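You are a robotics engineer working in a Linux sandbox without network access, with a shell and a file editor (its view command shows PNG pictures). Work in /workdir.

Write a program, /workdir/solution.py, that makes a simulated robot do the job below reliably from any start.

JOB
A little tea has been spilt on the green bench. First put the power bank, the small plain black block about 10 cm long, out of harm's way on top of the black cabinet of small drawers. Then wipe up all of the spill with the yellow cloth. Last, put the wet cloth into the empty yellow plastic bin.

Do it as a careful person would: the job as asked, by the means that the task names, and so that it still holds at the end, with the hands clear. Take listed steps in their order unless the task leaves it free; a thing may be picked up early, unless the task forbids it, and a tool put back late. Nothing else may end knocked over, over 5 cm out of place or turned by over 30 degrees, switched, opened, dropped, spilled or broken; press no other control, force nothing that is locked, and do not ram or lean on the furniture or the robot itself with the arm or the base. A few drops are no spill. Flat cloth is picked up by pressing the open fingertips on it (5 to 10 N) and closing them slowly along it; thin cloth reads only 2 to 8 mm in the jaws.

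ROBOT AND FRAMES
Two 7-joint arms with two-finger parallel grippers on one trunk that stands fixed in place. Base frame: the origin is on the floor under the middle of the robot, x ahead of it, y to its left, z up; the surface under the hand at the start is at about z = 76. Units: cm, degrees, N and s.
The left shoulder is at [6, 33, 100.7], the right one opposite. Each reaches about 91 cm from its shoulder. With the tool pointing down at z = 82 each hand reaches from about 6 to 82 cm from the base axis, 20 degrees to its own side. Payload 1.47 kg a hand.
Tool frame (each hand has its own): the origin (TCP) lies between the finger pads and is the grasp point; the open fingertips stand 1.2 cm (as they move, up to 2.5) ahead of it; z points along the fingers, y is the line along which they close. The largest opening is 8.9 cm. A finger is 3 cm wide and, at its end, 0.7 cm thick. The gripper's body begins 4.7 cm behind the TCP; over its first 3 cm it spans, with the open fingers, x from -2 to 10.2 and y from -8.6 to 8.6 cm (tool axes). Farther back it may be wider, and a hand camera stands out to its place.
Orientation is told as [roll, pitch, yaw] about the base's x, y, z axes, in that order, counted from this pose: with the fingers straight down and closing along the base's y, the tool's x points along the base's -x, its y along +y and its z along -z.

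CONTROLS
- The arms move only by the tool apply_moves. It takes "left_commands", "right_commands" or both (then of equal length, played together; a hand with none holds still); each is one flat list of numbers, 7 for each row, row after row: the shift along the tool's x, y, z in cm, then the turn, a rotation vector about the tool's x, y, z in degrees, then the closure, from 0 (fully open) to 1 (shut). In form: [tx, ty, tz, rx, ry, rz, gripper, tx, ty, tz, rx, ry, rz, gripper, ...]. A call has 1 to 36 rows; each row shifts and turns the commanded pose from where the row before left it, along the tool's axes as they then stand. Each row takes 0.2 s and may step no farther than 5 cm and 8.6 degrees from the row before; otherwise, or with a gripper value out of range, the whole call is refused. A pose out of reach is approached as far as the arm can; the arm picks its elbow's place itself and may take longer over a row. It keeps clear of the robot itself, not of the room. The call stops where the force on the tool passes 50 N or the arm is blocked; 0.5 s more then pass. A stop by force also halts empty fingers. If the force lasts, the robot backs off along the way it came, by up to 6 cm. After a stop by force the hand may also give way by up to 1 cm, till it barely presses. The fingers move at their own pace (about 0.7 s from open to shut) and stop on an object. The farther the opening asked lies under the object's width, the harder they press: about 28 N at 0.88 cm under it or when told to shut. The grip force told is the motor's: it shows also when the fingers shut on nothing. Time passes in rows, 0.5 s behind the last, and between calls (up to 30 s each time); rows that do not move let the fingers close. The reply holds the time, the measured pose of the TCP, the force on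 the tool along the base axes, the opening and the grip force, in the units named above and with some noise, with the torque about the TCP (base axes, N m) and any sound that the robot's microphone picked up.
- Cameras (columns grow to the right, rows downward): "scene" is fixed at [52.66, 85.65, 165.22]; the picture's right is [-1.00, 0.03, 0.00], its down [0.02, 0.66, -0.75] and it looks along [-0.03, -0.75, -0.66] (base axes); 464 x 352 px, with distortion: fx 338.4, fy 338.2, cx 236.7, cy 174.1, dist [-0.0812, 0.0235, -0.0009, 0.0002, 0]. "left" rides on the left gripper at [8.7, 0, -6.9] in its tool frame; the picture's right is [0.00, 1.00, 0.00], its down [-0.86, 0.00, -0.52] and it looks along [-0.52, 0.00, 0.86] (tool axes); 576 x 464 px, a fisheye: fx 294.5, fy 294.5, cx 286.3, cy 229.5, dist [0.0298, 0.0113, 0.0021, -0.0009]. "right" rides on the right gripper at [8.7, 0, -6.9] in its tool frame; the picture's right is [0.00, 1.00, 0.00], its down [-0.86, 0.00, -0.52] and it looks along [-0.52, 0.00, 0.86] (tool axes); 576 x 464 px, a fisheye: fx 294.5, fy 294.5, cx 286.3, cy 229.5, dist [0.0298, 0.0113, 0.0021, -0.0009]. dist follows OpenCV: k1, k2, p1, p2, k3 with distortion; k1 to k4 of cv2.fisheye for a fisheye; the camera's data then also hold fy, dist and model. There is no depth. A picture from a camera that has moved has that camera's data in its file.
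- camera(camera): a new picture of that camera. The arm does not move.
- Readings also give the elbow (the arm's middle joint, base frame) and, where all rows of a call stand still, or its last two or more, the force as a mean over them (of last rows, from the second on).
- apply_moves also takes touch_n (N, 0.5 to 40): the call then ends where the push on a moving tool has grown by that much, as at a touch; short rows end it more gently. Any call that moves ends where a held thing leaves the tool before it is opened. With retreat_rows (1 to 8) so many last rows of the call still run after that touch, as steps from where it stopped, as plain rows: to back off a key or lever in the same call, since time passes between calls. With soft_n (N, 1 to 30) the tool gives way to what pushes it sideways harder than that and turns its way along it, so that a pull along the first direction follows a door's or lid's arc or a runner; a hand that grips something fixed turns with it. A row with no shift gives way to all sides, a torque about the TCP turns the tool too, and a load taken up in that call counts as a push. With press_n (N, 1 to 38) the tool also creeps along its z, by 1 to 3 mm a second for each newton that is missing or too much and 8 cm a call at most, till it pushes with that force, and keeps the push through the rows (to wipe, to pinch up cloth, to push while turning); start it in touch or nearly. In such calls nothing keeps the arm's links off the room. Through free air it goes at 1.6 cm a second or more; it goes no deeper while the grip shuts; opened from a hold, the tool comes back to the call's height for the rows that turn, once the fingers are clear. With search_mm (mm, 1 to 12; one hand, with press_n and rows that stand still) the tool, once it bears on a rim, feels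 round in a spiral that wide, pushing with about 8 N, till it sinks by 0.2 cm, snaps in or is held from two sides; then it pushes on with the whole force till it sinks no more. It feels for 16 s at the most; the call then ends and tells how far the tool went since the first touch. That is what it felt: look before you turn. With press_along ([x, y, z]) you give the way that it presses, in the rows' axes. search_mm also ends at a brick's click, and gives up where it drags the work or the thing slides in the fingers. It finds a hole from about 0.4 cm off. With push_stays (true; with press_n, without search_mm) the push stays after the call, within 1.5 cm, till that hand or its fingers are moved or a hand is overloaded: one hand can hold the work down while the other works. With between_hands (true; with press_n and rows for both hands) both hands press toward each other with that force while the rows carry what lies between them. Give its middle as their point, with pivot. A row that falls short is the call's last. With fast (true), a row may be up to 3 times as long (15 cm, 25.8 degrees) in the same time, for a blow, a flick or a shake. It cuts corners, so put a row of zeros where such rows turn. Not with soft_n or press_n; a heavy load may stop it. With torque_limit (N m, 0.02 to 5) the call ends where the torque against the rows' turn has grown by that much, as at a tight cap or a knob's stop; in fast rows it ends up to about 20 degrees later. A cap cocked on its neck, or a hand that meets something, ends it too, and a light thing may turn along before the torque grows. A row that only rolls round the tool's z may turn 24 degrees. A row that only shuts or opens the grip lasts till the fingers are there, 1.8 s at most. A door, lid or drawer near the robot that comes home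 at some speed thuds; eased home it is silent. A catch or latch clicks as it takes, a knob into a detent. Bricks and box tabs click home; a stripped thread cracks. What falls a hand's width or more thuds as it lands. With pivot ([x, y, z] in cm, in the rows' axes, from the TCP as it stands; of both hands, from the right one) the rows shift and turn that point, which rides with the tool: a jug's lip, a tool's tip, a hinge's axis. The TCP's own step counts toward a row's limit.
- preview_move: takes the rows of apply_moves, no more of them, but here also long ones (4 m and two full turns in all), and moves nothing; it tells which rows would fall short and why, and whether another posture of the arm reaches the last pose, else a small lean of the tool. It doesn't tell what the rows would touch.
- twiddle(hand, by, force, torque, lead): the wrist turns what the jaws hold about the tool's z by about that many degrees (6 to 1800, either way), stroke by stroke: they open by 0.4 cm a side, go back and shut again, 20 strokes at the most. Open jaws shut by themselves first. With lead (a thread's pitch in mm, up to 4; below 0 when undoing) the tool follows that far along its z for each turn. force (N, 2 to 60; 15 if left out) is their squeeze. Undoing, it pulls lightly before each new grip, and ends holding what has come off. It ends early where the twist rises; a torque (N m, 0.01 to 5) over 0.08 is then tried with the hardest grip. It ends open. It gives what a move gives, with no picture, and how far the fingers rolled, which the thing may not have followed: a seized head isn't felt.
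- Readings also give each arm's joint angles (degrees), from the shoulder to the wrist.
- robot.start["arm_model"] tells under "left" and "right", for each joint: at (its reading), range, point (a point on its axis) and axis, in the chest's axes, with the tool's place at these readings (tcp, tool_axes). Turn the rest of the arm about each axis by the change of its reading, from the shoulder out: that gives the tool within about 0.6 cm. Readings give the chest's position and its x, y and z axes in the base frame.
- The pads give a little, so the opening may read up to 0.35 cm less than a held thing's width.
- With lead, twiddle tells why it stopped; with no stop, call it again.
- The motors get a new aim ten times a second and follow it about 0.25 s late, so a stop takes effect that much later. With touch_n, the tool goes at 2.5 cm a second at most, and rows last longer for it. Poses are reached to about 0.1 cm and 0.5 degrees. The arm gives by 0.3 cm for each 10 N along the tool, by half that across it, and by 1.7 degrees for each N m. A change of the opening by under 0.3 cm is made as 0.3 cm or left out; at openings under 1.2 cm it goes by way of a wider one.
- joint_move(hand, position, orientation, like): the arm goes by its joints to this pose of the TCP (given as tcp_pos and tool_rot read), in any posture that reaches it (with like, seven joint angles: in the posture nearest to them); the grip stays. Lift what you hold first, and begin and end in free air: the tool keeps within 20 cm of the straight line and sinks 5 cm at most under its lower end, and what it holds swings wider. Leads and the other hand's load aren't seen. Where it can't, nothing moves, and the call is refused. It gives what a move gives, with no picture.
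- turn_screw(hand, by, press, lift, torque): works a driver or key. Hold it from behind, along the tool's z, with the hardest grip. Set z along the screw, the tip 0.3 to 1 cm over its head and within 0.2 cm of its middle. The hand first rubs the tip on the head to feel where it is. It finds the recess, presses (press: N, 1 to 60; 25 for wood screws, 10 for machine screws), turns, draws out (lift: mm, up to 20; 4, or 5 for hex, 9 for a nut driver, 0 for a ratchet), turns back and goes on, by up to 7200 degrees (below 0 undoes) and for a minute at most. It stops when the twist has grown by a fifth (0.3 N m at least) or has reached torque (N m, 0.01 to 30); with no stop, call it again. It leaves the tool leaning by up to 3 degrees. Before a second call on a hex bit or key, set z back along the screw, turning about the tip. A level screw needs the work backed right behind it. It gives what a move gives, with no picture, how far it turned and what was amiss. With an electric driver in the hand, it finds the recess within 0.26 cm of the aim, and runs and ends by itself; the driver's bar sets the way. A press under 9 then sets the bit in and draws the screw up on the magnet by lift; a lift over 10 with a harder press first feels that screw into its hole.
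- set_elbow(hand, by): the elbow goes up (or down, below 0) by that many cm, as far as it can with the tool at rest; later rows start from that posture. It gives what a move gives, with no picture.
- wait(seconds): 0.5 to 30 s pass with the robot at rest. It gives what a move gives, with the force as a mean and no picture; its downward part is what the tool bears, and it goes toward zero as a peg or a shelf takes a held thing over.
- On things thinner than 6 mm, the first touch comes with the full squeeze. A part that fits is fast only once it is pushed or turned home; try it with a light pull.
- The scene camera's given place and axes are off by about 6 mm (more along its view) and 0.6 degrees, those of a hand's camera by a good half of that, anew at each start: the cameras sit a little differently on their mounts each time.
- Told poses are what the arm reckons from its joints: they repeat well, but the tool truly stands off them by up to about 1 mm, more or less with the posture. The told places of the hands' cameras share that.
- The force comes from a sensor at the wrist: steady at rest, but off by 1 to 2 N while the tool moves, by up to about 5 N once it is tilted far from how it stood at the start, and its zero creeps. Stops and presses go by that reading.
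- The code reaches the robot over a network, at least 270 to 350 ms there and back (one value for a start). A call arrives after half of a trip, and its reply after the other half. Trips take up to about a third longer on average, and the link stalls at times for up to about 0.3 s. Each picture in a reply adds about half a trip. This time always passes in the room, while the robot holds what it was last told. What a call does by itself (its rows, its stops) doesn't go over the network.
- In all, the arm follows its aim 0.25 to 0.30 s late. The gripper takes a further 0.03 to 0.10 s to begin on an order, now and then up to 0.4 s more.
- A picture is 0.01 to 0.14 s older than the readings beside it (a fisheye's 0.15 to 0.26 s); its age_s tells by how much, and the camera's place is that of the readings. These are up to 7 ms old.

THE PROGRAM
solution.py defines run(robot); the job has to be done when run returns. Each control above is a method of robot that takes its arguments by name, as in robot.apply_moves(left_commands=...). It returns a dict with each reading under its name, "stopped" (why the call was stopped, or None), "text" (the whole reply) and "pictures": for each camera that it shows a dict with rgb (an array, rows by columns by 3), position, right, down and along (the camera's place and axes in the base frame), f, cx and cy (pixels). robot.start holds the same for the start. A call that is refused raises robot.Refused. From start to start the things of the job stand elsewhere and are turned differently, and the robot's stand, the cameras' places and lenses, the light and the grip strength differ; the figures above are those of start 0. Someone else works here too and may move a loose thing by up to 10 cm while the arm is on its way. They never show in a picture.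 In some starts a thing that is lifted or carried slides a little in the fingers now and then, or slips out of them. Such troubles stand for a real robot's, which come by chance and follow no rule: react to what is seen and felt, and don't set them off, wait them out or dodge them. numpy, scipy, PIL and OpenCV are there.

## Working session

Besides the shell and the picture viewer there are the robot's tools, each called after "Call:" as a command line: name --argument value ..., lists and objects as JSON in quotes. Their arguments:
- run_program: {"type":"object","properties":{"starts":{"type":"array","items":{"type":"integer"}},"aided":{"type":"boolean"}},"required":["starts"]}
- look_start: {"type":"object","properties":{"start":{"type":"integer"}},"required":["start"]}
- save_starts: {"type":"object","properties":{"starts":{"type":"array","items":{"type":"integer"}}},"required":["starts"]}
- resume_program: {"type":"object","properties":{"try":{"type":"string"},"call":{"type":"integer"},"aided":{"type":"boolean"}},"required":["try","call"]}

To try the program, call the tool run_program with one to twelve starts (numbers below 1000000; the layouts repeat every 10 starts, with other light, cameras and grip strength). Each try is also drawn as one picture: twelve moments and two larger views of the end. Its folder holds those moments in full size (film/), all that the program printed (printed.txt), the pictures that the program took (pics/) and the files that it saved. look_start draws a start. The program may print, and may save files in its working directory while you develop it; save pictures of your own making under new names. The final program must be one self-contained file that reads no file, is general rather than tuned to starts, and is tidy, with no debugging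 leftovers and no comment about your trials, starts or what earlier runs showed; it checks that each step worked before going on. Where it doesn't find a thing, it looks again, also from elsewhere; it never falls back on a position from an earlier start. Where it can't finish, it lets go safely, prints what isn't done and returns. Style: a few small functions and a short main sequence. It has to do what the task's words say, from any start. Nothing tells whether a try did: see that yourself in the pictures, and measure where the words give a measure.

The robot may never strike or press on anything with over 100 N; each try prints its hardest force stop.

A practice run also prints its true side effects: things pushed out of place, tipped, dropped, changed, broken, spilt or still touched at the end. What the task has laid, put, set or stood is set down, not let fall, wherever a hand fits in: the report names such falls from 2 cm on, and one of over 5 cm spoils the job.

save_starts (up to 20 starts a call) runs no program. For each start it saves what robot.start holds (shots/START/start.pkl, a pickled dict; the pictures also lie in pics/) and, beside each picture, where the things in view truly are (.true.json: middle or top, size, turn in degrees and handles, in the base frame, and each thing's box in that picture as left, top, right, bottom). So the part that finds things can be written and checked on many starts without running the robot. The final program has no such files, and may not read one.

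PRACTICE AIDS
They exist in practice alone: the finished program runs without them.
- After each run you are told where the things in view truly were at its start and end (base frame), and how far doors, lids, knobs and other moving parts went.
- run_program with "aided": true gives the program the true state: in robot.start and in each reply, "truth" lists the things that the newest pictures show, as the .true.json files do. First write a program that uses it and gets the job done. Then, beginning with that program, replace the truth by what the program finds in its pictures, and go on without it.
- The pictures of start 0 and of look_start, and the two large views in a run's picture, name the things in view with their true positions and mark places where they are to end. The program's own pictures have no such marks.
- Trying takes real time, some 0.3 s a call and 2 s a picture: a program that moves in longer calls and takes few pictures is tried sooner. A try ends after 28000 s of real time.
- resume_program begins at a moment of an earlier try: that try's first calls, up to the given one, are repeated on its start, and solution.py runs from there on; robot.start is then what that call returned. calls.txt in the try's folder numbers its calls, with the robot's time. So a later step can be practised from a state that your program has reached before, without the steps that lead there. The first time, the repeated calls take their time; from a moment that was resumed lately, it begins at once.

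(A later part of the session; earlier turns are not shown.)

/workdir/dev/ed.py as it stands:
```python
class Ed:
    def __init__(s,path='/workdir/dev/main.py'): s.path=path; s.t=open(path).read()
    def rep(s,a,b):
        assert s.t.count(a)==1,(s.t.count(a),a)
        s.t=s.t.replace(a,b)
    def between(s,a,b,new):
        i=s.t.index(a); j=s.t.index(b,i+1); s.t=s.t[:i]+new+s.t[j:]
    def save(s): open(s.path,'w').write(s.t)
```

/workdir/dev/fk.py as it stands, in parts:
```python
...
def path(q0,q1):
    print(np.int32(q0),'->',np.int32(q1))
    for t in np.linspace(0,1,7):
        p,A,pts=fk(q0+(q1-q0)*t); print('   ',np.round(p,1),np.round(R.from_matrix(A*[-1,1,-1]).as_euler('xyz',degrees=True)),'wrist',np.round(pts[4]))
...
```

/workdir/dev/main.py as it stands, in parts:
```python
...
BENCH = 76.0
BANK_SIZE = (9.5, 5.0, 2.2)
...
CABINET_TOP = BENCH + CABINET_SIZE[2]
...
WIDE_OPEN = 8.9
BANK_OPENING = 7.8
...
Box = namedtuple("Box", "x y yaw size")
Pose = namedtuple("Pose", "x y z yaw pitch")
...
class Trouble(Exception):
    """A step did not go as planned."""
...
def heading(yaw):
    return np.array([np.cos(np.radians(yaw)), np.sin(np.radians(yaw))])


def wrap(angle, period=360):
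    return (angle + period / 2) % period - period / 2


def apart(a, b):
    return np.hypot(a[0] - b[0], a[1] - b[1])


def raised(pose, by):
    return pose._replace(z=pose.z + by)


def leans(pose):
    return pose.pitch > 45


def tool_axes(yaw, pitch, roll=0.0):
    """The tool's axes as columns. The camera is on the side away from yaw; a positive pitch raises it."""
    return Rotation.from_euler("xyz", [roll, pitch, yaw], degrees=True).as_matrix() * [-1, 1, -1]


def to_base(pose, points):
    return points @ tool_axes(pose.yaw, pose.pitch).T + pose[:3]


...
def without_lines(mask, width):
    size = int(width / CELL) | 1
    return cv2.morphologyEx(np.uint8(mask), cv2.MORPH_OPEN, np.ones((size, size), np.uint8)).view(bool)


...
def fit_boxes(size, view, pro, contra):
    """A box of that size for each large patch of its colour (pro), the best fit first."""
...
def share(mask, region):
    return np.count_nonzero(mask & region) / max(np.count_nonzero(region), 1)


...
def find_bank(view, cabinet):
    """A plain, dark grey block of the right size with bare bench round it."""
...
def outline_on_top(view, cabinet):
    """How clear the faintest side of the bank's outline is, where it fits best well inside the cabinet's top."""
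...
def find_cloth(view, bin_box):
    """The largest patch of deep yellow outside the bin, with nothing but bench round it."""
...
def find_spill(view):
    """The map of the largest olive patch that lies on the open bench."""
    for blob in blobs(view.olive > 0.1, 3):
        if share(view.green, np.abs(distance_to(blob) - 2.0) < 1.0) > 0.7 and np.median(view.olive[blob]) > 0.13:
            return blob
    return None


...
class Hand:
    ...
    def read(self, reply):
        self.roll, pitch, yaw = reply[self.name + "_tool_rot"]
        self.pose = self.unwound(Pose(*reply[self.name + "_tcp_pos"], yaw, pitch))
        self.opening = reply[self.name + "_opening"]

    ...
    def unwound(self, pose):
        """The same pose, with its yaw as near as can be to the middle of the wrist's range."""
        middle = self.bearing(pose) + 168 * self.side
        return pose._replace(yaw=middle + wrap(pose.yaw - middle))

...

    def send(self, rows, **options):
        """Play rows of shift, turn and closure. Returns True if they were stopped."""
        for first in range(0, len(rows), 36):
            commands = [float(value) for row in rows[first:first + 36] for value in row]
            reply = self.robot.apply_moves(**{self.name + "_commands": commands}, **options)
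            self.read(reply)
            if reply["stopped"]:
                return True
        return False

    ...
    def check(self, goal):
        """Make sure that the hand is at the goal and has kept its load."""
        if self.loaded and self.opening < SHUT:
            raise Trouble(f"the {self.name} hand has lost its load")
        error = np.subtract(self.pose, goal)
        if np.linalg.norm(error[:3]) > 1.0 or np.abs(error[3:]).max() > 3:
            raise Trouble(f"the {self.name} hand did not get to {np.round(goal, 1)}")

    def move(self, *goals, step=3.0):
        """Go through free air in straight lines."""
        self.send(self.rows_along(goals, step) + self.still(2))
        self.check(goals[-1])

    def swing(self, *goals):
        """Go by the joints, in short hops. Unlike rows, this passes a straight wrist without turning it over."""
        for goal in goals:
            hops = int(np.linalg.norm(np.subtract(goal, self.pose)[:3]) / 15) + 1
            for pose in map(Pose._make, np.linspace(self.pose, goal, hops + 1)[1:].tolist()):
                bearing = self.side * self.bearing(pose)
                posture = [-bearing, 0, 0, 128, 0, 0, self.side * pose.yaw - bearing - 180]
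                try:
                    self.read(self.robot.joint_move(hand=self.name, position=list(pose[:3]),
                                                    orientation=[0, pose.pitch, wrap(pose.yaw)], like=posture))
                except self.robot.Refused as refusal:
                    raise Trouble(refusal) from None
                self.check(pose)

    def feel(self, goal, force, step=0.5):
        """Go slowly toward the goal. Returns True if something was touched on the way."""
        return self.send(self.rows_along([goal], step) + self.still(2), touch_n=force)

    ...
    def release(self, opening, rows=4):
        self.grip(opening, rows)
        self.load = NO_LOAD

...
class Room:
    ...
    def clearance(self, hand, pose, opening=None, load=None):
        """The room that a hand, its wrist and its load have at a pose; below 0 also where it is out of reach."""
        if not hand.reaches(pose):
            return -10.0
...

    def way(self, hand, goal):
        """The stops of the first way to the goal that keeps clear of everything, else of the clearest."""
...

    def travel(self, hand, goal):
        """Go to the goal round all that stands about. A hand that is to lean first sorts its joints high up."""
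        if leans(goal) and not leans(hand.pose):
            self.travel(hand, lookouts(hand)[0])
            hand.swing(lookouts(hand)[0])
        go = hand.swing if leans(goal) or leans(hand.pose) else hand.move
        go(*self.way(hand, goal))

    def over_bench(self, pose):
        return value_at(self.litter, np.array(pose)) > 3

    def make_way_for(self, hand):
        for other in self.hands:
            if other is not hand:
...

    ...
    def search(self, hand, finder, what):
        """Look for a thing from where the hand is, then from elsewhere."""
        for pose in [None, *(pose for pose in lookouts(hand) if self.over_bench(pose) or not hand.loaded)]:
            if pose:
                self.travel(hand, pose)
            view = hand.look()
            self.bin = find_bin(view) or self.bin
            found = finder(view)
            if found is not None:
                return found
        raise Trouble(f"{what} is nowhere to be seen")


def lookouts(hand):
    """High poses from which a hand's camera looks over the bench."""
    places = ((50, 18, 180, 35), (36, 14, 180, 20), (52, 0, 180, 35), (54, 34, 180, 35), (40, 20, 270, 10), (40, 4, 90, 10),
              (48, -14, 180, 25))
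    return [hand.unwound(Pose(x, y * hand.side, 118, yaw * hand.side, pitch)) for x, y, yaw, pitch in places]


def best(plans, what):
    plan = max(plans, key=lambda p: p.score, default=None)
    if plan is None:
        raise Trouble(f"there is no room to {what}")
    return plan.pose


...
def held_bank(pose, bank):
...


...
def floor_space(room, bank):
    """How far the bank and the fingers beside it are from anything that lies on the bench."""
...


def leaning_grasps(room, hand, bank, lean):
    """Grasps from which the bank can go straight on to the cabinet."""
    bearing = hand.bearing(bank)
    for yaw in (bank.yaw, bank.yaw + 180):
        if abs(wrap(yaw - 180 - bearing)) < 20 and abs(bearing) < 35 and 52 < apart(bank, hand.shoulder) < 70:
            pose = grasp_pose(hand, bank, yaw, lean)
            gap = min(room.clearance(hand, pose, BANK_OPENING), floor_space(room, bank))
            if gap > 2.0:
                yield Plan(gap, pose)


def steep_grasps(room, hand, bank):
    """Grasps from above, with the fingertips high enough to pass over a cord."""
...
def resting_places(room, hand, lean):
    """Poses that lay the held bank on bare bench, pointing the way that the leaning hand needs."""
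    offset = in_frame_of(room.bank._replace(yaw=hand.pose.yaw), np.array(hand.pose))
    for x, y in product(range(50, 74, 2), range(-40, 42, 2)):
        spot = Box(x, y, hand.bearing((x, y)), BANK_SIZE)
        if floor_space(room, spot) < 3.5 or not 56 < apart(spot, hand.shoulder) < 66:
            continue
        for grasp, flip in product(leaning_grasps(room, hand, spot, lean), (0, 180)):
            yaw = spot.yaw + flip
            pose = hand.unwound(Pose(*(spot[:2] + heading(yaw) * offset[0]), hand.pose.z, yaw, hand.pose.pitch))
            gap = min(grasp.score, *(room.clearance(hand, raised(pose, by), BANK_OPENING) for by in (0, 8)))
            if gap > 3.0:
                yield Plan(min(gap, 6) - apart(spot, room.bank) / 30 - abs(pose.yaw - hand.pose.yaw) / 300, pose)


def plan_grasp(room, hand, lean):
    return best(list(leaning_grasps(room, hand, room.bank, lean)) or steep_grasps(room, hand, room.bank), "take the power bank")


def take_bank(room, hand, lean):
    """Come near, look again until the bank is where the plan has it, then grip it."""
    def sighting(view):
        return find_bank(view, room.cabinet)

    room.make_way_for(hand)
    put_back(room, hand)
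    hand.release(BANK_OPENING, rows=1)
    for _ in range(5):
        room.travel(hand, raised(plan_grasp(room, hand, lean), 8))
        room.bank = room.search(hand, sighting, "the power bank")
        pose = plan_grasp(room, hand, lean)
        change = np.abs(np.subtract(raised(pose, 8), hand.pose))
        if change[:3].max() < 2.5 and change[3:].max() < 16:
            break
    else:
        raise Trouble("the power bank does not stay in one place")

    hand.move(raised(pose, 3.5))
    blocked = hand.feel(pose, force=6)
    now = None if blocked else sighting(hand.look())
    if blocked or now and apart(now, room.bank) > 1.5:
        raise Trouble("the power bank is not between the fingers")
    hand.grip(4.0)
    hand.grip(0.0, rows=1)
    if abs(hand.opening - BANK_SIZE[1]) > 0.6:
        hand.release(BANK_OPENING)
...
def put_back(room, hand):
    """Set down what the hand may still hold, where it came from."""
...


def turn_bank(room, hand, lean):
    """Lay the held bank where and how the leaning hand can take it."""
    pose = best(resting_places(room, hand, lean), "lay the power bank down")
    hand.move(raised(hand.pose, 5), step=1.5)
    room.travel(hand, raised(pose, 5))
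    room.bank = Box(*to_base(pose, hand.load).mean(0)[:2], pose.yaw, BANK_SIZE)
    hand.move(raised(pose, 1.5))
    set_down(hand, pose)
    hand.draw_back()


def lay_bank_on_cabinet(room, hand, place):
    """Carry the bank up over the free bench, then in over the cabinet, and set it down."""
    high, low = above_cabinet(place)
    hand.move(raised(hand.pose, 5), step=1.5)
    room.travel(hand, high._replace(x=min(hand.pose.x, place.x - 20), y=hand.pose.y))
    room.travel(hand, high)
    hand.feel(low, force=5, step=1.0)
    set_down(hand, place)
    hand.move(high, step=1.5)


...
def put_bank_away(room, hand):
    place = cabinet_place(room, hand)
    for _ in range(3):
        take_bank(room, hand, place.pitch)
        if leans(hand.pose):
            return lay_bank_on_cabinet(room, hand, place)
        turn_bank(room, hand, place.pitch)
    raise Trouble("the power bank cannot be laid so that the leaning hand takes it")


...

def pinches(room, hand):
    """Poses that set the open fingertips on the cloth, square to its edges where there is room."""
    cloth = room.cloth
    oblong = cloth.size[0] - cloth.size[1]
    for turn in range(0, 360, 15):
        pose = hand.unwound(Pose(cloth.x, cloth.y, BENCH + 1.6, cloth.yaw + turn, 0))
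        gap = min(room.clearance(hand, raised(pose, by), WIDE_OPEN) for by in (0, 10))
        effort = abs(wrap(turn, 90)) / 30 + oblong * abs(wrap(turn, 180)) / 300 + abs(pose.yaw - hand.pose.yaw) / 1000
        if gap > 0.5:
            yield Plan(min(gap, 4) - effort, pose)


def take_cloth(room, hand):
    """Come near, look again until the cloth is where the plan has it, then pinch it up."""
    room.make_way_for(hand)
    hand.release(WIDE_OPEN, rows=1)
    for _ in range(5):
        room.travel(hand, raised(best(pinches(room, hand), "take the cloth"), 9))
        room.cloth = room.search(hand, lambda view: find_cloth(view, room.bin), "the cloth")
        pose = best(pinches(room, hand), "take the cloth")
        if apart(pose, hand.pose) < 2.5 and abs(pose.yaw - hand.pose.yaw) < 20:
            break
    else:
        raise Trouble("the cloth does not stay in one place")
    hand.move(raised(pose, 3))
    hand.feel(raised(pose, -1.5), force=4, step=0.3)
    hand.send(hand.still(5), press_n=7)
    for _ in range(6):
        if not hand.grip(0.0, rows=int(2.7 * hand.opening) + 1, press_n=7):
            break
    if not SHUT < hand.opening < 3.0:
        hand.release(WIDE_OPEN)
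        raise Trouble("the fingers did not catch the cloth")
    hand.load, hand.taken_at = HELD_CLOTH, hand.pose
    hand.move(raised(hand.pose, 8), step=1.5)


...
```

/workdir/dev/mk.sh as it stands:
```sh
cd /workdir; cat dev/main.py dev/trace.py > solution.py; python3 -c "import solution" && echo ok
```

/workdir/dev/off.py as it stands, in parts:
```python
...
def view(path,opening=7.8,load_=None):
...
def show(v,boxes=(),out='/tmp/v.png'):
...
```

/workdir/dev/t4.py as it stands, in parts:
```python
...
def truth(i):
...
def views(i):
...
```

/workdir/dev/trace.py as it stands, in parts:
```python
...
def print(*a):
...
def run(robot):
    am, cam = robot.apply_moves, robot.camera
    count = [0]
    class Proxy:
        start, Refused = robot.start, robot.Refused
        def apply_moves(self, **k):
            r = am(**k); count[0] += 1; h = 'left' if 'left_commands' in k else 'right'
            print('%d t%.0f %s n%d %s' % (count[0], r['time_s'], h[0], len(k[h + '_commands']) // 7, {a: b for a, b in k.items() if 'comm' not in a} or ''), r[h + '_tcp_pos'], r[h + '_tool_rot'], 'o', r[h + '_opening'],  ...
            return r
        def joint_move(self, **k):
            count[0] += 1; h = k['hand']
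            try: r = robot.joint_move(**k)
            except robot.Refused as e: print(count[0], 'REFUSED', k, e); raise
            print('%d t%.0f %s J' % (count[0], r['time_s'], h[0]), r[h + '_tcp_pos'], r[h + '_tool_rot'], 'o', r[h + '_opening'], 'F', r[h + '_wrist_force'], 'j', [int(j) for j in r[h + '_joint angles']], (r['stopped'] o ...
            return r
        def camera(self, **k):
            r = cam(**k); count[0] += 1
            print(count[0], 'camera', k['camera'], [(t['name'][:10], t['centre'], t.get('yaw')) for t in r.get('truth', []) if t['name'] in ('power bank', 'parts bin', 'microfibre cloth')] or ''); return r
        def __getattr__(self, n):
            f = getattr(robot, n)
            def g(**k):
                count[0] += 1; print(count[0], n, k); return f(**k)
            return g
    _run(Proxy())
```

View /workdir/runs/013_start13/film.png

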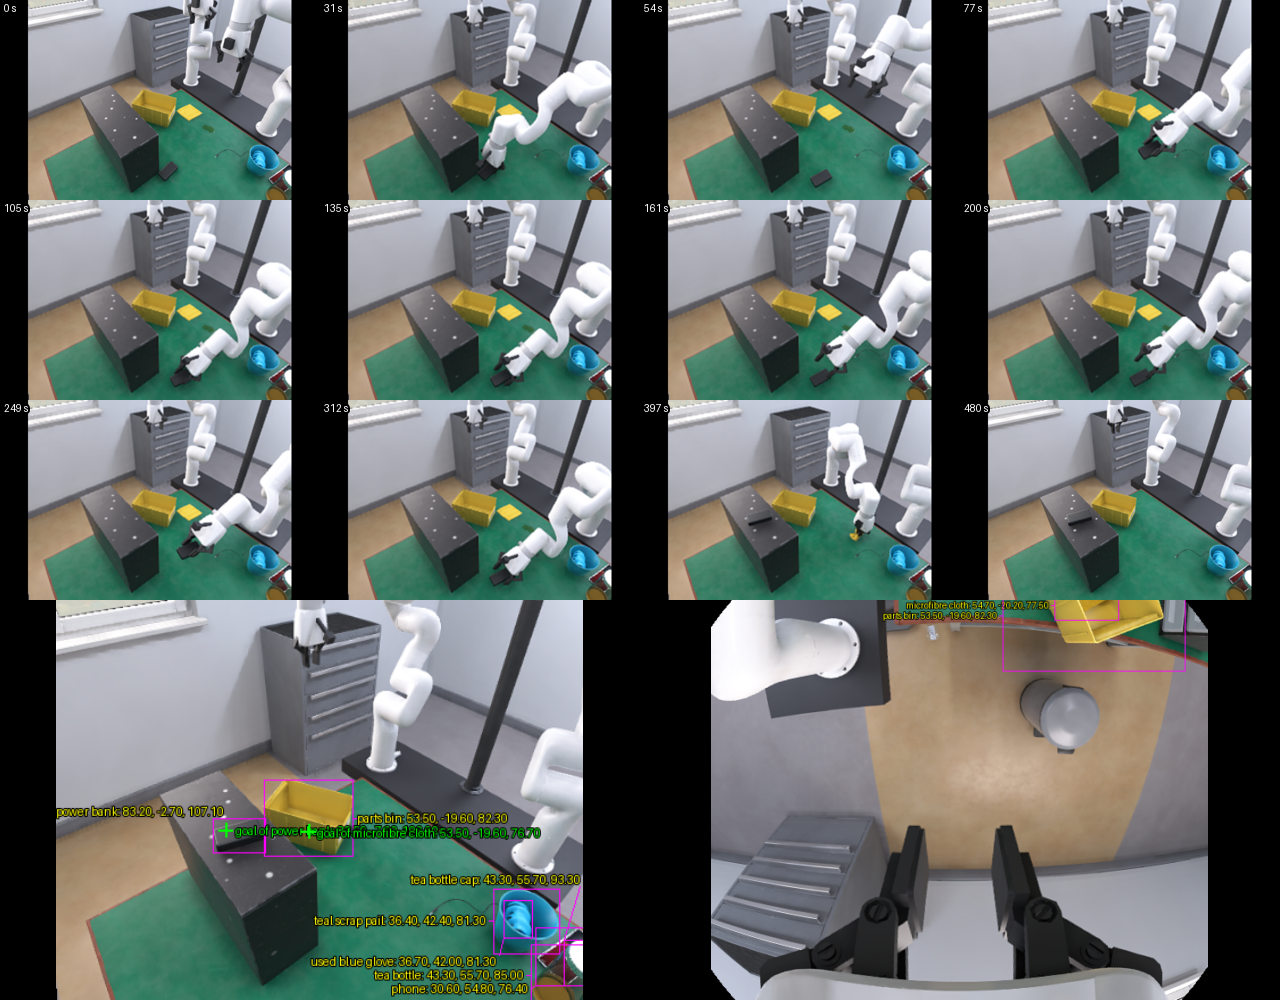

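```bash
cd /workdir && sed -n 28,36p runs/013_start15/calls.txt | cut -c1-150; grep -n " J \|REFUSED" runs/013_start15/trace.txt | head -8 | cut -c1-150; tail -8 runs/013_start11/trace.txt | cut -c1-200; cat > solution.py <<'E'
import numpy as np
def run(robot):
    def J(p,o,like):
        try:
            k={} if like is None else {'like':like}
            r=robot.joint_move(hand='left',position=p,orientation=o,**k)
            print(p,o,like,'->',r['time_s'],[int(j) for j in r['left_joint angles']],r['left_opening'],r['stopped']); return True
        except robot.Refused as e:
            print(p,o,like,'REFUSED',e); return False
    print(robot.start['left_joint angles'], robot.start['left_tcp_pos'])
    low=([61.3,28.2,84],[0,52,175],[5,24,0,143,0,-40,0])
    for goal in (([61.2,28.1,112.8],[0,52,164.8],[5,0,0,128,0,0,-10]),
                 ([61.2,28.1,112.8],[0,52,164.8],[12,-14,-9,129,14,13,-19]),
                 ([61.2,28.1,112.8],[0,52,164.8],[5,-14,0,129,0,30,-10]),
                 ([61.2,28.1,112.8],[0,52,164.8],None),
                 ([61.2,28.1,112.8],[0,52,175],[5,-14,0,129,0,13,0]),
                 ([61.2,28.1,112.8],[0,52,175],[5,0,0,128,0,0,0]),
                 ([61.2,28.1,112.8],[0,35,175],[5,0,0,128,0,30,0]),
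                 ([66,22,112.8],[0,52,165],[10,0,0,120,0,15,-5]),
                 ):
        if J(*goal): J(*low)
E
```

```text
28 67.6 s camera
29 71.2 s apply_moves
30 73.0 s apply_moves
31 75.1 s apply_moves
32 77.5 s joint_move
33 79.6 s apply_moves
34 82.0 s joint_move
35 83.5 s joint_move
36 88.0 s apply_moves
43:21 t57 l J [50.04, 17.97, 118.0] [-0.2, 34.9, 179.9] o 7.71 F [-0.2, -0.1, 0.1] j [3, -26, 16, 120, -5, 52, 22]  
44:22 t58 l J [53.91, 21.38, 107.62] [-0.2, 40.4, 178.0] o 7.77 F [-0.5, 0.3, 0.3] j [-4, -23, 18, 138, -3, 24, 16]  
45:23 t60 l J [57.71, 24.74, 97.2] [-0.2, 46.2, 176.4] o 7.71 F [-0.4, -0.3, 0.2] j [-30, -8, 35, 146, -26, -6, 30]  
46:24 t62 l J [61.51, 28.07, 86.84] [0.3, 52.2, 175.1] o 7.71 F [0.2, -0.4, 0.2] j [4, 19, 0, 144, 0, -35, 0]  
58:32 t78 l J [61.28, 28.14, 98.31] [-0.1, 51.8, 169.9] o 5.01 F [-0.1, 0.0, -1.4] j [-36, 0, 29, 138, -54, -16, 42]  
59:33 REFUSED {'hand': 'left', 'position': [61.28, 28.13, 112.8247217135887], 'orientation': [0, 52.0, 164.84536082474233], 'like': [np.float64(5.0345
63:35 t82 l J [61.35, 28.2, 91.51] [0.1, 52.0, 172.6] o 5.01 F [-0.3, -0.1, -1.0] j [-12, 10, 15, 145, -3, -27, -1]  
64:36 t84 l J [61.29, 28.13, 83.85] [0.1, 51.9, 175.4] o 5.01 F [-0.4, -0.4, -1.6] j [4, 24, 1, 143, 1, -40, 0]  
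144 t285 l n7  [61.42, 14.07, 78.87] [0.0, 52.3, 165.2] o 7.75 F [0.0, 0.2, -0.2] j [34, 38, -14, 134, 0, -43, 11]  
145 t286 l n4  [61.39, 14.09, 81.39] [0.0, 52.3, 165.2] o 7.75 F [0.1, 0.4, -0.3] j [34, 33, -15, 136, 0, -40, 10]  
146 t290 l n8 {'touch_n': 10} [61.45, 14.08, 86.96] [0.0, 52.3, 165.2] o 7.75 F [0.0, 0.0, -0.3] j [36, 22, -16, 138, 1, -32, 7]  
147 t292 l J [54.03, 22.08, 95.27] [0.1, 39.3, 146.6] o 7.75 F [0.1, 0.5, 0.0] j [50, -13, -36, 146, 35, 10, -55]  
148 t294 l J [46.72, 30.02, 103.51] [0.0, 26.2, 127.9] o 7.75 F [-0.1, 0.2, 0.0] j [35, -31, -34, 137, 3, 52, -52]  
149 t296 l J [39.39, 38.0, 111.76] [-0.3, 13.3, 108.9] o 7.75 F [0.1, -0.1, -0.2] j [13, -31, -22, 120, 1, 85, -77]  
150 t298 l J [32.02, 45.99, 120.04] [-0.1, -0.1, 89.9] o 7.75 F [0.1, 0.5, 0.0] j [-24, -29, -1, 105, 0, 104, -115]  
Not done: put the power bank on the cabinet; wipe up the spill; put the cloth in the bin
```

Call:
resume_program --try "013_start15" --call 31

```text
start 15: the program ran to its end; ended at 96 s after 12 calls; force stops 0; side effects: power bank is still touched; picture: runs/014_start15/film.png
truly, at the start (base frame, cm): power bank middle [43.7, 31.8, 77.1], turned 5.0 degrees; parts cabinet top top [88.5, 3.0, 106.0], turned -90.0 degrees; microfibre cloth middle [39.4, 2.7, 76.3], its own corners [[33.5, 9.0, 76.5], [33.4, -2.6, 76.5], [44.9, -3.5, 76.3], [45.1, 8.2, 76.3]], 100% lying open; parts bin middle [64.1, -10.3, 82.2], turned -85.0 degrees
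truly, at the end (base frame, cm): power bank middle [62.2, 28.1, 82.2], turned -5.0 degrees; parts cabinet top top [88.5, 3.0, 106.0], turned -90.0 degrees; microfibre cloth middle [39.4, 2.7, 76.3], its own corners [[33.5, 9.0, 76.5], [33.4, -2.6, 76.5], [44.9, -3.5, 76.3], [45.1, 8.2, 76.3]], 100% lying open; parts bin middle [64.1, -10.3, 82.2], turned -85.0 degrees; earphone cord middle [41.1, 41.2, 76.1]; third left parts cabinet drawer middle [88.0, 17.5, 86.2], slid to 0.0 (shut 0.0, open 12.5); bottom left parts cabinet drawer middle [88.0, 17.5, 78.9], slid to 0.0 (shut 0.0, open 12.5); second left parts cabinet drawer middle [88.0, 17.5, 93.5], slid to 0.0 (shut 0.0, open 12.5); used blue glove middle [41.7, 52.0, 81.3]; teal scrap pail middle [41.4, 52.4, 81.3], turned -90.0 degrees; top left parts cabinet drawer middle [88.0, 17.5, 100.8], slid to 0.0 (shut 0.0, open 12.5); third second parts cabinet drawer middle [88.0, 7.8, 86.2], slid to 0.0 (shut 0.0, open 12.5); bottom second parts cabinet drawer middle [88.0, 7.8, 78.9], slid to 0.0 (shut 0.0, open 12.5); second second parts cabinet drawer middle [88.0, 7.8, 93.5], slid to 0.0 (shut 0.0, open 12.5); earphone middle [34.3, 51.2, 76.7], turned -85.0 degrees; top second parts cabinet drawer middle [88.0, 7.8, 100.8], slid to 0.0 (shut 0.0, open 12.5)
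truly, parts that move: top left parts cabinet drawer slides from 0 (shut) to 125 (open) mm: 0 at the start, 0 to 0 on the way, 0 at the end; top second parts cabinet drawer slides from 0 (shut) to 125 (open) mm: 0 at the start, 0 to 0 on the way, 0 at the end; third left parts cabinet drawer slides from 0 (shut) to 125 (open) mm: 0 at the start, 0 to 0 on the way, 0 at the end; bottom left parts cabinet drawer slides from 0 (shut) to 125 (open) mm: 0 at the start, 0 to 0 on the way, 0 at the end; second left parts cabinet drawer slides from 0 (shut) to 125 (open) mm: 0 at the start, 0 to 0 on the way, 0 at the end; third second parts cabinet drawer slides from 0 (shut) to 125 (open) mm: 0 at the start, 0 to 0 on the way, 0 at the end; bottom second parts cabinet drawer slides from 0 (shut) to 125 (open) mm: 0 at the start, 0 to 0 on the way, 0 at the end; second second parts cabinet drawer slides from 0 (shut) to 125 (open) mm: 0 at the start, 0 to 0 on the way, 0 at the end
[4.4, 24.9, 0.8, 143.8, 0.5, -40.5, -0.3] [61.27, 28.12, 83.73]
[61.2, 28.1, 112.8] [0, 52, 164.8] [5, 0, 0, 128, 0, 0, -10] REFUSED it found no way there; nothing moved
[61.2, 28.1, 112.8] [0, 52, 164.8] [12, -14, -9, 129, 14, 13, -19] REFUSED it found no way there; nothing moved
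[61.2, 28.1, 112.8] [0, 52, 164.8] [5, -14, 0, 129, 0, 30, -10] REFUSED it found no way there; nothing moved
[61.2, 28.1, 112.8] [0, 52, 164.8] None REFUSED it found no way there; nothing moved
[61.2, 28.1, 112.8] [0, 52, 175] [5, -14, 0, 129, 0, 13, 0] -> 78.7 [4, -15, 0, 131, 0, 11, 0] 5.01 None
[61.3, 28.2, 84] [0, 52, 175] [5, 24, 0, 143, 0, -40, 0] -> 80.9 [4, 24, 1, 143, 0, -40, 0] 5.01 None
[61.2, 28.1, 112.8] [0, 52, 175] [5, 0, 0, 128, 0, 0, 0] -> 83.0 [3, -15, 1, 132, 0, 11, 0] 5.01 None
[61.3, 28.2, 84] [0, 52, 175] [5, 24, 0, 143, 0, -40, 0] -> 85.1 [3, 24, 1, 144, 0, -40, 0] 5.01 None
[61.2, 28.1, 112.8] [0, 35, 175] [5, 0, 0, 128, 0, 30, 0] -> 87.8 [5, -10, 0, 116, 0, 39, 0] 5.01 None
[61.3, 28.2, 84] [0, 52, 175] [5, 24, 0, 143, 0, -40, 0] -> 90.4 [3, 24, 1, 144, 0, -40, 0] 5.01 None
[66, 22, 112.8] [0, 52, 165] [10, 0, 0, 120, 0, 15, -5] -> 93.2 [13, -4, -3, 120, 13, 12, -15] 5.01 None
[61.3, 28.2, 84] [0, 52, 175] [5, 24, 0, 143, 0, -40, 0] -> 95.7 [3, 24, 1, 144, 0, -40, 0] 5.01 None
```

```bash
cd /workdir && tail -22 runs/013_start11/trace.txt | head -15 | cut -c1-200
```

```text
133 t264 l n9 {'touch_n': 6} [61.44, 14.04, 78.85] [0.4, 51.8, 165.2] o 7.75 F [0.1, 0.3, -0.3] j [30, 37, -10, 134, 1, -43, 8]  
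134 camera left 
   find_bank  -> None
135 t267 l n7  [61.45, 14.08, 78.89] [0.1, 52.0, 165.1] o 4.99 F [0.3, 1.5, 2.4] j [30, 37, -10, 134, 2, -43, 7]  
136 t269 l n4  [61.44, 14.07, 78.88] [0.0, 52.1, 165.1] o 4.99 F [-0.2, 0.7, 3.7] j [30, 37, -10, 134, 2, -43, 7]  
137 t271 l n6  [61.39, 14.06, 83.82] [0.1, 51.9, 165.2] o 4.99 F [0.0, 0.2, -2.0] j [31, 28, -11, 137, 2, -36, 6]  
138 t272 l J [61.36, 14.11, 98.26] [0.2, 52.0, 165.3] o 4.99 F [0.2, 0.2, -2.2] j [55, 5, -30, 136, 28, -13, -19]  
139 REFUSED {'hand': 'left', 'position': [61.39, 14.06, 112.8247217135887], 'orientation': [0, 52.0, 165.0], 'like': [np.float64(18.877557730621298), 0, 0, 128, 0, 0, np.float64(3.877557730621305)]} i
trouble: it found no way there; nothing moved
140 t274 l n4 {'touch_n': 10} [61.38, 14.07, 99.28] [0.1, 52.1, 165.3] o 4.99 F [0.2, 0.4, -1.9] j [65, 4, -39, 134, 38, -12, -28]  
Stopped: 10 tries were not enough
141 t276 l J [61.44, 14.1, 91.55] [0.5, 52.1, 165.8] o 4.99 F [0.0, 0.2, -1.7] j [40, 14, -20, 139, 3, -25, 5]  
142 t278 l J [61.45, 14.05, 83.82] [0.1, 52.1, 165.0] o 4.99 F [0.1, 0.0, -1.8] j [35, 28, -16, 137, 0, -37, 10]  
143 t282 l n24 {'touch_n': 5} [61.42, 14.15, 78.88] [0.0, 52.2, 165.0] o 4.99 F [-0.3, 0.2, 0.1] j [33, 38, -14, 134, 0, -43, 11] the force on the tool changed by as much 
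144 t285 l n7  [61.42, 14.07, 78.87] [0.0, 52.3, 165.2] o 7.75 F [0.0, 0.2, -0.2] j [34, 38, -14, 134, 0, -43, 11]  
```

```bash
cd /workdir/dev && cat > /tmp/e.py <<'E'
import sys; sys.path.insert(0,'/workdir/dev')
from ed import Ed
e=Ed()
e.between('def leans(pose)','def tool_axes(','''def stoops(pose):
    """Whether the hand leans far forward below the cabinet's top, so that its wrist is bent backward."""
    return pose.pitch > 37 and pose.z < CABINET_TOP + 1


def is_near(a, b, distance, angle):
    change = np.abs(np.subtract(a, b))
    return np.linalg.norm(change[:3]) < distance and change[3:].max() < angle


''')
e.rep('''        error = np.subtract(self.pose, goal)
        if np.linalg.norm(error[:3]) > 1.0 or np.abs(error[3:]).max() > 3:
''','''        if not is_near(self.pose, goal, 1.0, 3):
''')
e.between('    def swing(self','    def feel(','''    def swing(self, goal):
        """Go by the joints, to the posture with the elbow on top. Unlike rows, this never turns the wrist over."""
        bearing = self.side * self.bearing(goal)
        posture = [-bearing, 0, 0, 128, 0, 0, self.side * goal.yaw - bearing - 180]
        try:
            self.read(self.robot.joint_move(hand=self.name, position=list(goal[:3]),
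                                            orientation=[0, goal.pitch, wrap(goal.yaw)], like=posture))
        except self.robot.Refused as refusal:
            raise Trouble(refusal) from None
        self.check(goal)

''')
e.rep('''    def send(self, rows''','''    def gate(self, pose):
        """The high pose from which the hand swings down to a stooping one, and back."""
        bearing = self.bearing(pose)
        return self.unwound(Pose(*(self.shoulder[:2] + 52 * heading(bearing)), CABINET_TOP + 8, bearing + 180, 35))

    def send(self, rows''')
e.between('    def travel(self','    def over_bench','''    def travel(self, hand, goal):
        """Go to the goal round all that stands about, and through the gates where the hand stoops."""
        if is_near(hand.pose, goal, 5, 20):
            return hand.move(goal)
        if stoops(hand.pose):
            hand.swing(hand.gate(hand.pose))
        if stoops(goal):
            hand.move(*self.way(hand, hand.gate(goal)))
            hand.swing(hand.gate(goal))
            return hand.swing(goal)
        return hand.move(*self.way(hand, goal))

''')
e.rep('''        raise Trouble(f"{what} is nowhere to be seen")
''','''        raise Trouble(f"{what} is nowhere to be seen")

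    def approach(self, hand, what, last_seen, finder, planner):
        """Look from above, come near and look again, until the thing stays put. Returns it and the pose to take it in."""
        self.make_way_for(hand)
        self.travel(hand, min(lookouts(hand)[:4], key=lambda pose: apart(pose, last_seen)))
        for _ in range(6):
            thing = self.search(hand, finder, what)
            pose = best(planner(thing), "take " + what)
            if is_near(hand.pose, raised(pose, 8), 3, 20):
                return thing, pose
            self.travel(hand, raised(pose, 8))
        raise Trouble(f"{what} does not stay in one place")
''')
e.rep('''            gap = min(room.clearance(hand, pose, BANK_OPENING), floor_space(room, bank))
            if gap > 2.0:
''','''            load, halfway = held_bank(pose, bank), Pose(*np.mean([pose, hand.gate(pose)], 0))
            gap = min(floor_space(room, bank), *(room.clearance(hand, p, BANK_OPENING, load) for p in (pose, halfway)))
            if gap > 2.5:
''')
e.rep("            if gap > 3.0:\n","            if gap > 3.5:\n")
e.between('def plan_grasp(','    hand.move(raised(pose, 3.5))','''def take_bank(room, hand, lean):
    """Grip the bank with the leaning hand if it lies right for that, else from above."""
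    def sighting(view):
        return find_bank(view, room.cabinet)

    def grasps(bank):
        return list(leaning_grasps(room, hand, bank, lean)) or steep_grasps(room, hand, bank)

    put_back(room, hand)
    hand.release(BANK_OPENING, rows=1)
    room.bank, pose = room.approach(hand, "the power bank", room.bank, sighting, grasps)
''')
e.rep('''    room.bank = Box(*to_base(pose, hand.load).mean(0)[:2], pose.yaw, BANK_SIZE)
''','''    room.bank = room.bank._replace(x=pose.x, y=pose.y)
''')
e.rep('''    room.travel(hand, high._replace(x=min(hand.pose.x, place.x - 20), y=hand.pose.y))
''','')
e.rep("        if leans(hand.pose):\n","        if stoops(hand.pose):\n")
e.rep('''def pinches(room, hand):''','''def pinches(room, hand, cloth):''')
e.rep('''    cloth = room.cloth
    oblong''','''    oblong''')
e.between('def take_cloth(','    hand.move(raised(pose, 3))','''def take_cloth(room, hand):
    """Press the open fingertips on the cloth and shut them slowly."""
    hand.release(WIDE_OPEN, rows=1)
    room.cloth, pose = room.approach(hand, "the cloth", room.cloth, lambda view: find_cloth(view, room.bin),
                                     lambda cloth: pinches(room, hand, cloth))
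''')
e.save()
E
python3 /tmp/e.py && sh mk.sh; cd /workdir; ls runs/013_start12/pics | grep left.png | tail -5; cd dev; cat > /tmp/a.py <<'E'
import sys,glob; sys.path.insert(0,'/workdir/dev')
from off import *
f=sorted(glob.glob('/workdir/runs/013_start12/pics/*_left.png'))[-1]
v,p=view(f); cab=M.Box(83.5,-2,90,M.CABINET_SIZE)
hidden=v.shadow(cab,grow=0.8); grey=M.without_lines(v.grey&v.bench&~hidden,1.0)
bs=M.fit_boxes(M.BANK_SIZE,v,grey,v.green)
for box in bs:
    shadow=v.shadow(box); ring=v.shadow(box,2.0)&~v.shadow(box,0.7); o=ring&v.seen&~hidden&~v.yellow
    print(np.round(box[:3],1),M.share(grey,shadow),M.share(v.green,o),M.share(v.green,ring),np.median(v.light[shadow])/np.median(v.light[ring&v.green]),v.eye)
im=show(v,bs,None); cv2.imwrite('/tmp/v.png',np.hstack([im,p['rgb'][:450,:,::-1]]))
E
python3 /tmp/a.py
```

```text
ok
123_left.png
126_left.png
143_left.png
147_left.png
164_left.png
[ 68.3  -7.7 121.6] 0.698455949137148 0.9446640316205533 0.43855693348365277 1.2075076 [61.08 24.86 97.9 ]
[100.2  59.7 170.5] 0.5617021276595745 0.97 0.4782251437962202 1.5644786 [61.08 24.86 97.9 ]
[ 61.7  24.7 170.5] 0.8382257012393999 1.0 0.7265432098765432 0.6735943 [61.08 24.86 97.9 ]
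```

View /tmp/v.png

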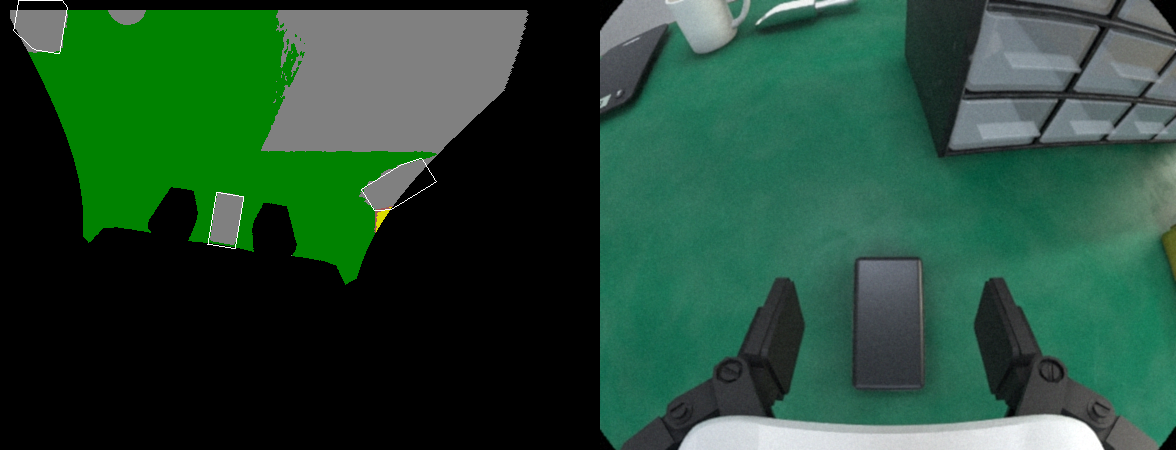

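```bash
cd /workdir/dev && cat > /tmp/e.py <<'E'
import sys; sys.path.insert(0,'/workdir/dev')
from ed import Ed
e=Ed()
e.between('def find_bank(','def outline_on_top(','''def find_bank(view, cabinet):
    """A plain, dark grey block of the right size with bare bench round it, seen from well above."""
    hidden = view.shadow(cabinet, grow=0.8)
    grey = without_lines(view.grey & view.bench & ~hidden, 1.0)
    for box in fit_boxes(BANK_SIZE, view, grey, view.green):
        shadow = view.shadow(box)
        ring = view.shadow(box, grow=2.0) & ~view.shadow(box, grow=0.7)
        open_ring = ring & view.seen & ~hidden & ~view.yellow
        whole = share(view.seen, shadow) > 0.9 and share(grey, shadow) > 0.68
        alone = share(view.green, open_ring) > 0.88 and share(view.green, ring) > 0.4
        if whole and alone and apart(box, view.eye) < view.eye[2] - BENCH:
            if 0.4 < np.median(view.light[shadow]) / np.median(view.light[ring & view.green]) < 1.3:
                return box
    return None


''')
e.save()
E
python3 /tmp/e.py; cat > t8.py <<'E'
from t4 import *
from multiprocessing import Pool
def one(i):
    t=truth(i); c=t['parts cabinet top']; c=c.get('top') or c['centre']; cab=M.Box(c[0],c[1],90,M.CABINET_SIZE); b=t['power bank']; out=[]
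    for v in views(i):
        f=M.find_bank(v,cab); out.append('None' if f is None else '%.1f/%.0f'%(M.apart(f,b['centre']),M.wrap(f.yaw-b['yaw'],180)))
        s=M.find_spill(v); out.append('-' if s is None else 's%.0f'%(s.sum()*.04))
    return '%d: %s'%(i,' '.join(out))
if __name__=='__main__':
    r=Pool(4).map(one,range(60))
    for k in range(10): print(' | '.join(r[k::10]))
E
nproc; python3 t8.py
```

```text
2
0: 0.6/0 s26 0.4/-4 s26 | 10: 0.5/0 s24 0.6/-4 s26 | 20: 0.2/1 s25 None s26 | 30: 0.8/3 s25 0.8/-8 s26 | 40: 0.3/-0 s23 0.8/-4 s23 | 50: 0.9/1 s22 1.1/-4 s26
1: 0.7/-2 s23 0.7/-0 s26 | 11: 0.7/-2 s25 0.2/-2 s24 | 21: 0.4/-1 s24 0.9/-4 s24 | 31: 1.3/3 s23 0.6/-1 s25 | 41: 0.4/1 s26 0.3/1 s25 | 51: 0.8/3 s25 0.8/6 s25
2: 0.8/2 s25 0.5/-6 s25 | 12: 0.5/-1 s25 0.9/-4 s25 | 22: 0.6/2 s25 0.2/-4 s26 | 32: 0.7/2 s25 1.1/-3 s26 | 42: 0.6/2 s27 0.9/2 s24 | 52: 0.7/2 s26 1.0/-4 s25
3: 0.3/-4 s26 None s24 | 13: 0.2/-2 s27 None s25 | 23: 0.2/-7 s25 None s26 | 33: 0.2/-2 s24 None s25 | 43: 0.7/-7 s25 None s25 | 53: 0.3/1 s25 None s26
4: 0.2/1 s27 0.2/1 s25 | 14: 0.8/1 s24 0.5/3 s25 | 24: 0.4/-4 s24 0.6/0 s25 | 34: 0.6/1 s26 0.3/1 s25 | 44: 0.9/-2 s25 0.3/3 s25 | 54: 0.4/-0 s23 0.7/3 s26
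5: 0.7/3 s24 0.3/-5 s24 | 15: 0.6/2 s23 0.6/-5 s25 | 25: 0.4/1 s23 0.7/-6 s25 | 35: 0.5/3 s24 0.4/-5 s25 | 45: 0.6/4 s18 0.6/-5 s25 | 55: 0.9/4 s23 0.9/-5 s24
6: 0.3/-2 s24 0.4/3 s25 | 16: 0.6/-2 s25 0.1/4 s26 | 26: 0.6/-1 s25 0.5/4 s26 | 36: 0.5/-1 s26 1.1/4 s25 | 46: 0.9/1 s24 0.6/4 s25 | 56: 0.3/-2 s25 0.5/4 s26
7: 0.7/0 s22 0.5/4 s25 | 17: 0.3/-2 s25 0.1/3 s25 | 27: 0.3/2 s22 0.3/2 s25 | 37: 0.3/0 s25 0.7/2 s26 | 47: 0.4/-3 s25 1.1/4 s24 | 57: 0.3/-1 s23 0.3/5 s25
8: 0.4/2 s25 None s25 | 18: 0.3/6 s25 None s25 | 28: 0.3/3 s25 None s24 | 38: 0.1/5 s26 None s24 | 48: 1.1/3 s25 None s24 | 58: 0.2/3 s25 None s25
9: 0.4/-1 s25 0.2/-1 s26 | 19: 0.6/-1 s25 0.4/-7 s25 | 29: 0.1/-0 s25 0.5/-1 s25 | 39: 0.5/-1 s25 0.5/-1 s24 | 49: 0.8/1 s23 0.4/-1 s25 | 59: 0.9/-0 s24 0.1/-1 s26
```

```bash
cd /workdir/dev && sh mk.sh
```

```text
ok
```

Call:
resume_program --try "013_start11" --call 108

```text
start 11: the program crashed; ended at 223 s after 0 calls; force stops 0; side effects: power bank was dropped, not set down; power bank was let fall 7 cm into its place; picture: runs/015_start11/film.png
truly, at the start (base frame, cm): power bank middle [48.5, 15.8, 77.1], turned -71.0 degrees; parts cabinet top top [83.5, -2.0, 106.0], turned -90.0 degrees; microfibre cloth middle [34.4, -2.3, 76.3], its own corners [[28.5, 4.0, 76.5], [28.4, -7.6, 76.5], [39.9, -8.5, 76.3], [40.1, 3.2, 76.3]], 100% lying open; parts bin middle [59.2, -15.8, 82.2], turned 170.0 degrees
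truly, at the end (base frame, cm): power bank middle [62.3, 13.9, 77.1], turned -8.0 degrees; parts cabinet top top [83.5, -2.0, 106.0], turned -90.0 degrees; microfibre cloth middle [34.4, -2.3, 76.3], its own corners [[28.5, 4.0, 76.5], [28.4, -7.6, 76.5], [39.9, -8.5, 76.3], [40.1, 3.2, 76.3]], 100% lying open; parts bin middle [59.2, -15.8, 82.2], turned 170.0 degrees; third left parts cabinet drawer middle [83.0, 12.5, 86.2], slid to 0.0 (shut 0.0, open 12.5); second left parts cabinet drawer middle [83.0, 12.5, 93.5], slid to 0.0 (shut 0.0, open 12.5); bottom left parts cabinet drawer middle [83.0, 12.5, 78.9], slid to 0.0 (shut 0.0, open 12.5); third second parts cabinet drawer middle [83.0, 2.8, 86.2], slid to 0.0 (shut 0.0, open 12.5); second second parts cabinet drawer middle [83.0, 2.8, 93.5], slid to 0.0 (shut 0.0, open 12.5); bottom second parts cabinet drawer middle [83.0, 2.8, 78.9], slid to 0.0 (shut 0.0, open 12.5); top left parts cabinet drawer middle [83.0, 12.5, 100.8], slid to 0.0 (shut 0.0, open 12.5); top second parts cabinet drawer middle [83.0, 2.8, 100.8], slid to 0.0 (shut 0.0, open 12.5); third third parts cabinet drawer middle [83.0, -6.9, 86.2], slid to 0.0 (shut 0.0, open 12.5); second third parts cabinet drawer middle [83.0, -6.9, 93.5], slid to 0.0 (shut 0.0, open 12.5); bottom third parts cabinet drawer middle [83.0, -6.9, 78.9], slid to 0.0 (shut 0.0, open 12.5); top third parts cabinet drawer middle [83.0, -6.9, 100.8], slid to 0.0 (shut 0.0, open 12.5)
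truly, parts that move: top left parts cabinet drawer slides from 0 (shut) to 125 (open) mm: 0 at the start, 0 to 0 on the way, 0 at the end; top second parts cabinet drawer slides from 0 (shut) to 125 (open) mm: 0 at the start, 0 to 0 on the way, 0 at the end; second left parts cabinet drawer slides from 0 (shut) to 125 (open) mm: 0 at the start, 0 to 0 on the way, 0 at the end; second second parts cabinet drawer slides from 0 (shut) to 125 (open) mm: 0 at the start, 0 to 0 on the way, 0 at the end; top third parts cabinet drawer slides from 0 (shut) to 125 (open) mm: 0 at the start, 0 to 0 on the way, 0 at the end; third left parts cabinet drawer slides from 0 (shut) to 125 (open) mm: 0 at the start, 0 to 0 on the way, 0 at the end; bottom left parts cabinet drawer slides from 0 (shut) to 125 (open) mm: 0 at the start, 0 to 0 on the way, 0 at the end; third second parts cabinet drawer slides from 0 (shut) to 125 (open) mm: 0 at the start, 0 to 0 on the way, 0 at the end
Traceback (most recent call last):
  File "solution.py", line 990, in run
    _run(Proxy())
    ~~~~^^^^^^^^^
  File "solution.py", line 930, in run
    survey(robot, room)
    ~~~~~~^^^^^^^^^^^^^
  File "solution.py", line 600, in survey
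    views = [hand.view(robot.start) for hand in room.hands]
             ~~~~~~~~~^^^^^^^^^^^^^
  File "solution.py", line 465, in view
    return View(reply["pictures"][self.name], [to_base(self.pose, part) for part in parts])
                ~~~~~~~~~~~~~~~~~^^^^^^^^^^^
KeyError: 'left'
```

```bash
cd /workdir/dev && python3 - <<'E'
from ed import Ed
t=Ed('/workdir/dev/trace.py')
t.rep("    count = [0]\n","""    count = [0]
    if len(robot.start.get('pictures', {})) < 2:
        robot.start = dict(robot.wait(seconds=0.5), pictures={h: cam(camera=h)['pictures'][h] for h in ('left', 'right')})
""")
t.save()
E
sh mk.sh
```

```text
ok
```

Call:
resume_program --try "013_start11" --call 108

```text
start 11: the program ran to its end; ended at 1054 s after 439 calls; force stops 0; side effects: power bank was dropped, not set down; power bank was let fall 7 cm into its place; picture: runs/016_start11/film.png
truly, at the start (base frame, cm): power bank middle [48.5, 15.8, 77.1], turned -71.0 degrees; parts cabinet top top [83.5, -2.0, 106.0], turned -90.0 degrees; microfibre cloth middle [34.4, -2.3, 76.3], its own corners [[28.5, 4.0, 76.5], [28.4, -7.6, 76.5], [39.9, -8.5, 76.3], [40.1, 3.2, 76.3]], 100% lying open; parts bin middle [59.2, -15.8, 82.2], turned 170.0 degrees
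truly, at the end (base frame, cm): power bank middle [62.3, 13.9, 77.1], turned -8.0 degrees; parts cabinet top top [83.5, -2.0, 106.0], turned -90.0 degrees; microfibre cloth middle [34.4, -2.3, 76.3], its own corners [[28.5, 4.0, 76.5], [28.4, -7.6, 76.5], [39.9, -8.5, 76.3], [40.1, 3.2, 76.3]], 100% lying open; parts bin middle [59.2, -15.8, 82.2], turned 170.0 degrees; tea bottle cap middle [43.3, 60.7, 93.3], turned -162.0 degrees; used blue glove middle [36.7, 47.0, 81.3]; teal scrap pail middle [36.4, 47.4, 81.3], turned -90.0 degrees; tea bottle middle [43.3, 60.7, 85.0], turned -162.0 degrees
truly, parts that move: third left parts cabinet drawer slides from 0 (shut) to 125 (open) mm: 0 at the start, 0 to 0 on the way, 0 at the end; second left parts cabinet drawer slides from 0 (shut) to 125 (open) mm: 0 at the start, 0 to 0 on the way, 0 at the end; bottom left parts cabinet drawer slides from 0 (shut) to 125 (open) mm: 0 at the start, 0 to 0 on the way, 0 at the end; third second parts cabinet drawer slides from 0 (shut) to 125 (open) mm: 0 at the start, 0 to 0 on the way, 0 at the end; second second parts cabinet drawer slides from 0 (shut) to 125 (open) mm: 0 at the start, 0 to 0 on the way, 0 at the end; bottom second parts cabinet drawer slides from 0 (shut) to 125 (open) mm: 0 at the start, 0 to 0 on the way, 0 at the end; third third parts cabinet drawer slides from 0 (shut) to 125 (open) mm: 0 at the start, 0 to 0 on the way, 0 at the end; second third parts cabinet drawer slides from 0 (shut) to 125 (open) mm: 0 at the start, 0 to 0 on the way, 0 at the end
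trouble: the power bank does not stay in one place
trouble: the power bank does not stay in one place
trouble: the power bank does not stay in one place
trouble: the power bank does not stay in one place
trouble: the power bank does not stay in one place
trouble: the power bank does not stay in one place
trouble: the power bank does not stay in one place
trouble: the power bank does not stay in one place
trouble: the power bank does not stay in one place
trouble: the power bank does not stay in one place
Stopped: 10 tries were not enough
Not done: put the power bank on the cabinet; wipe up the spill; put the cloth in the bin
```

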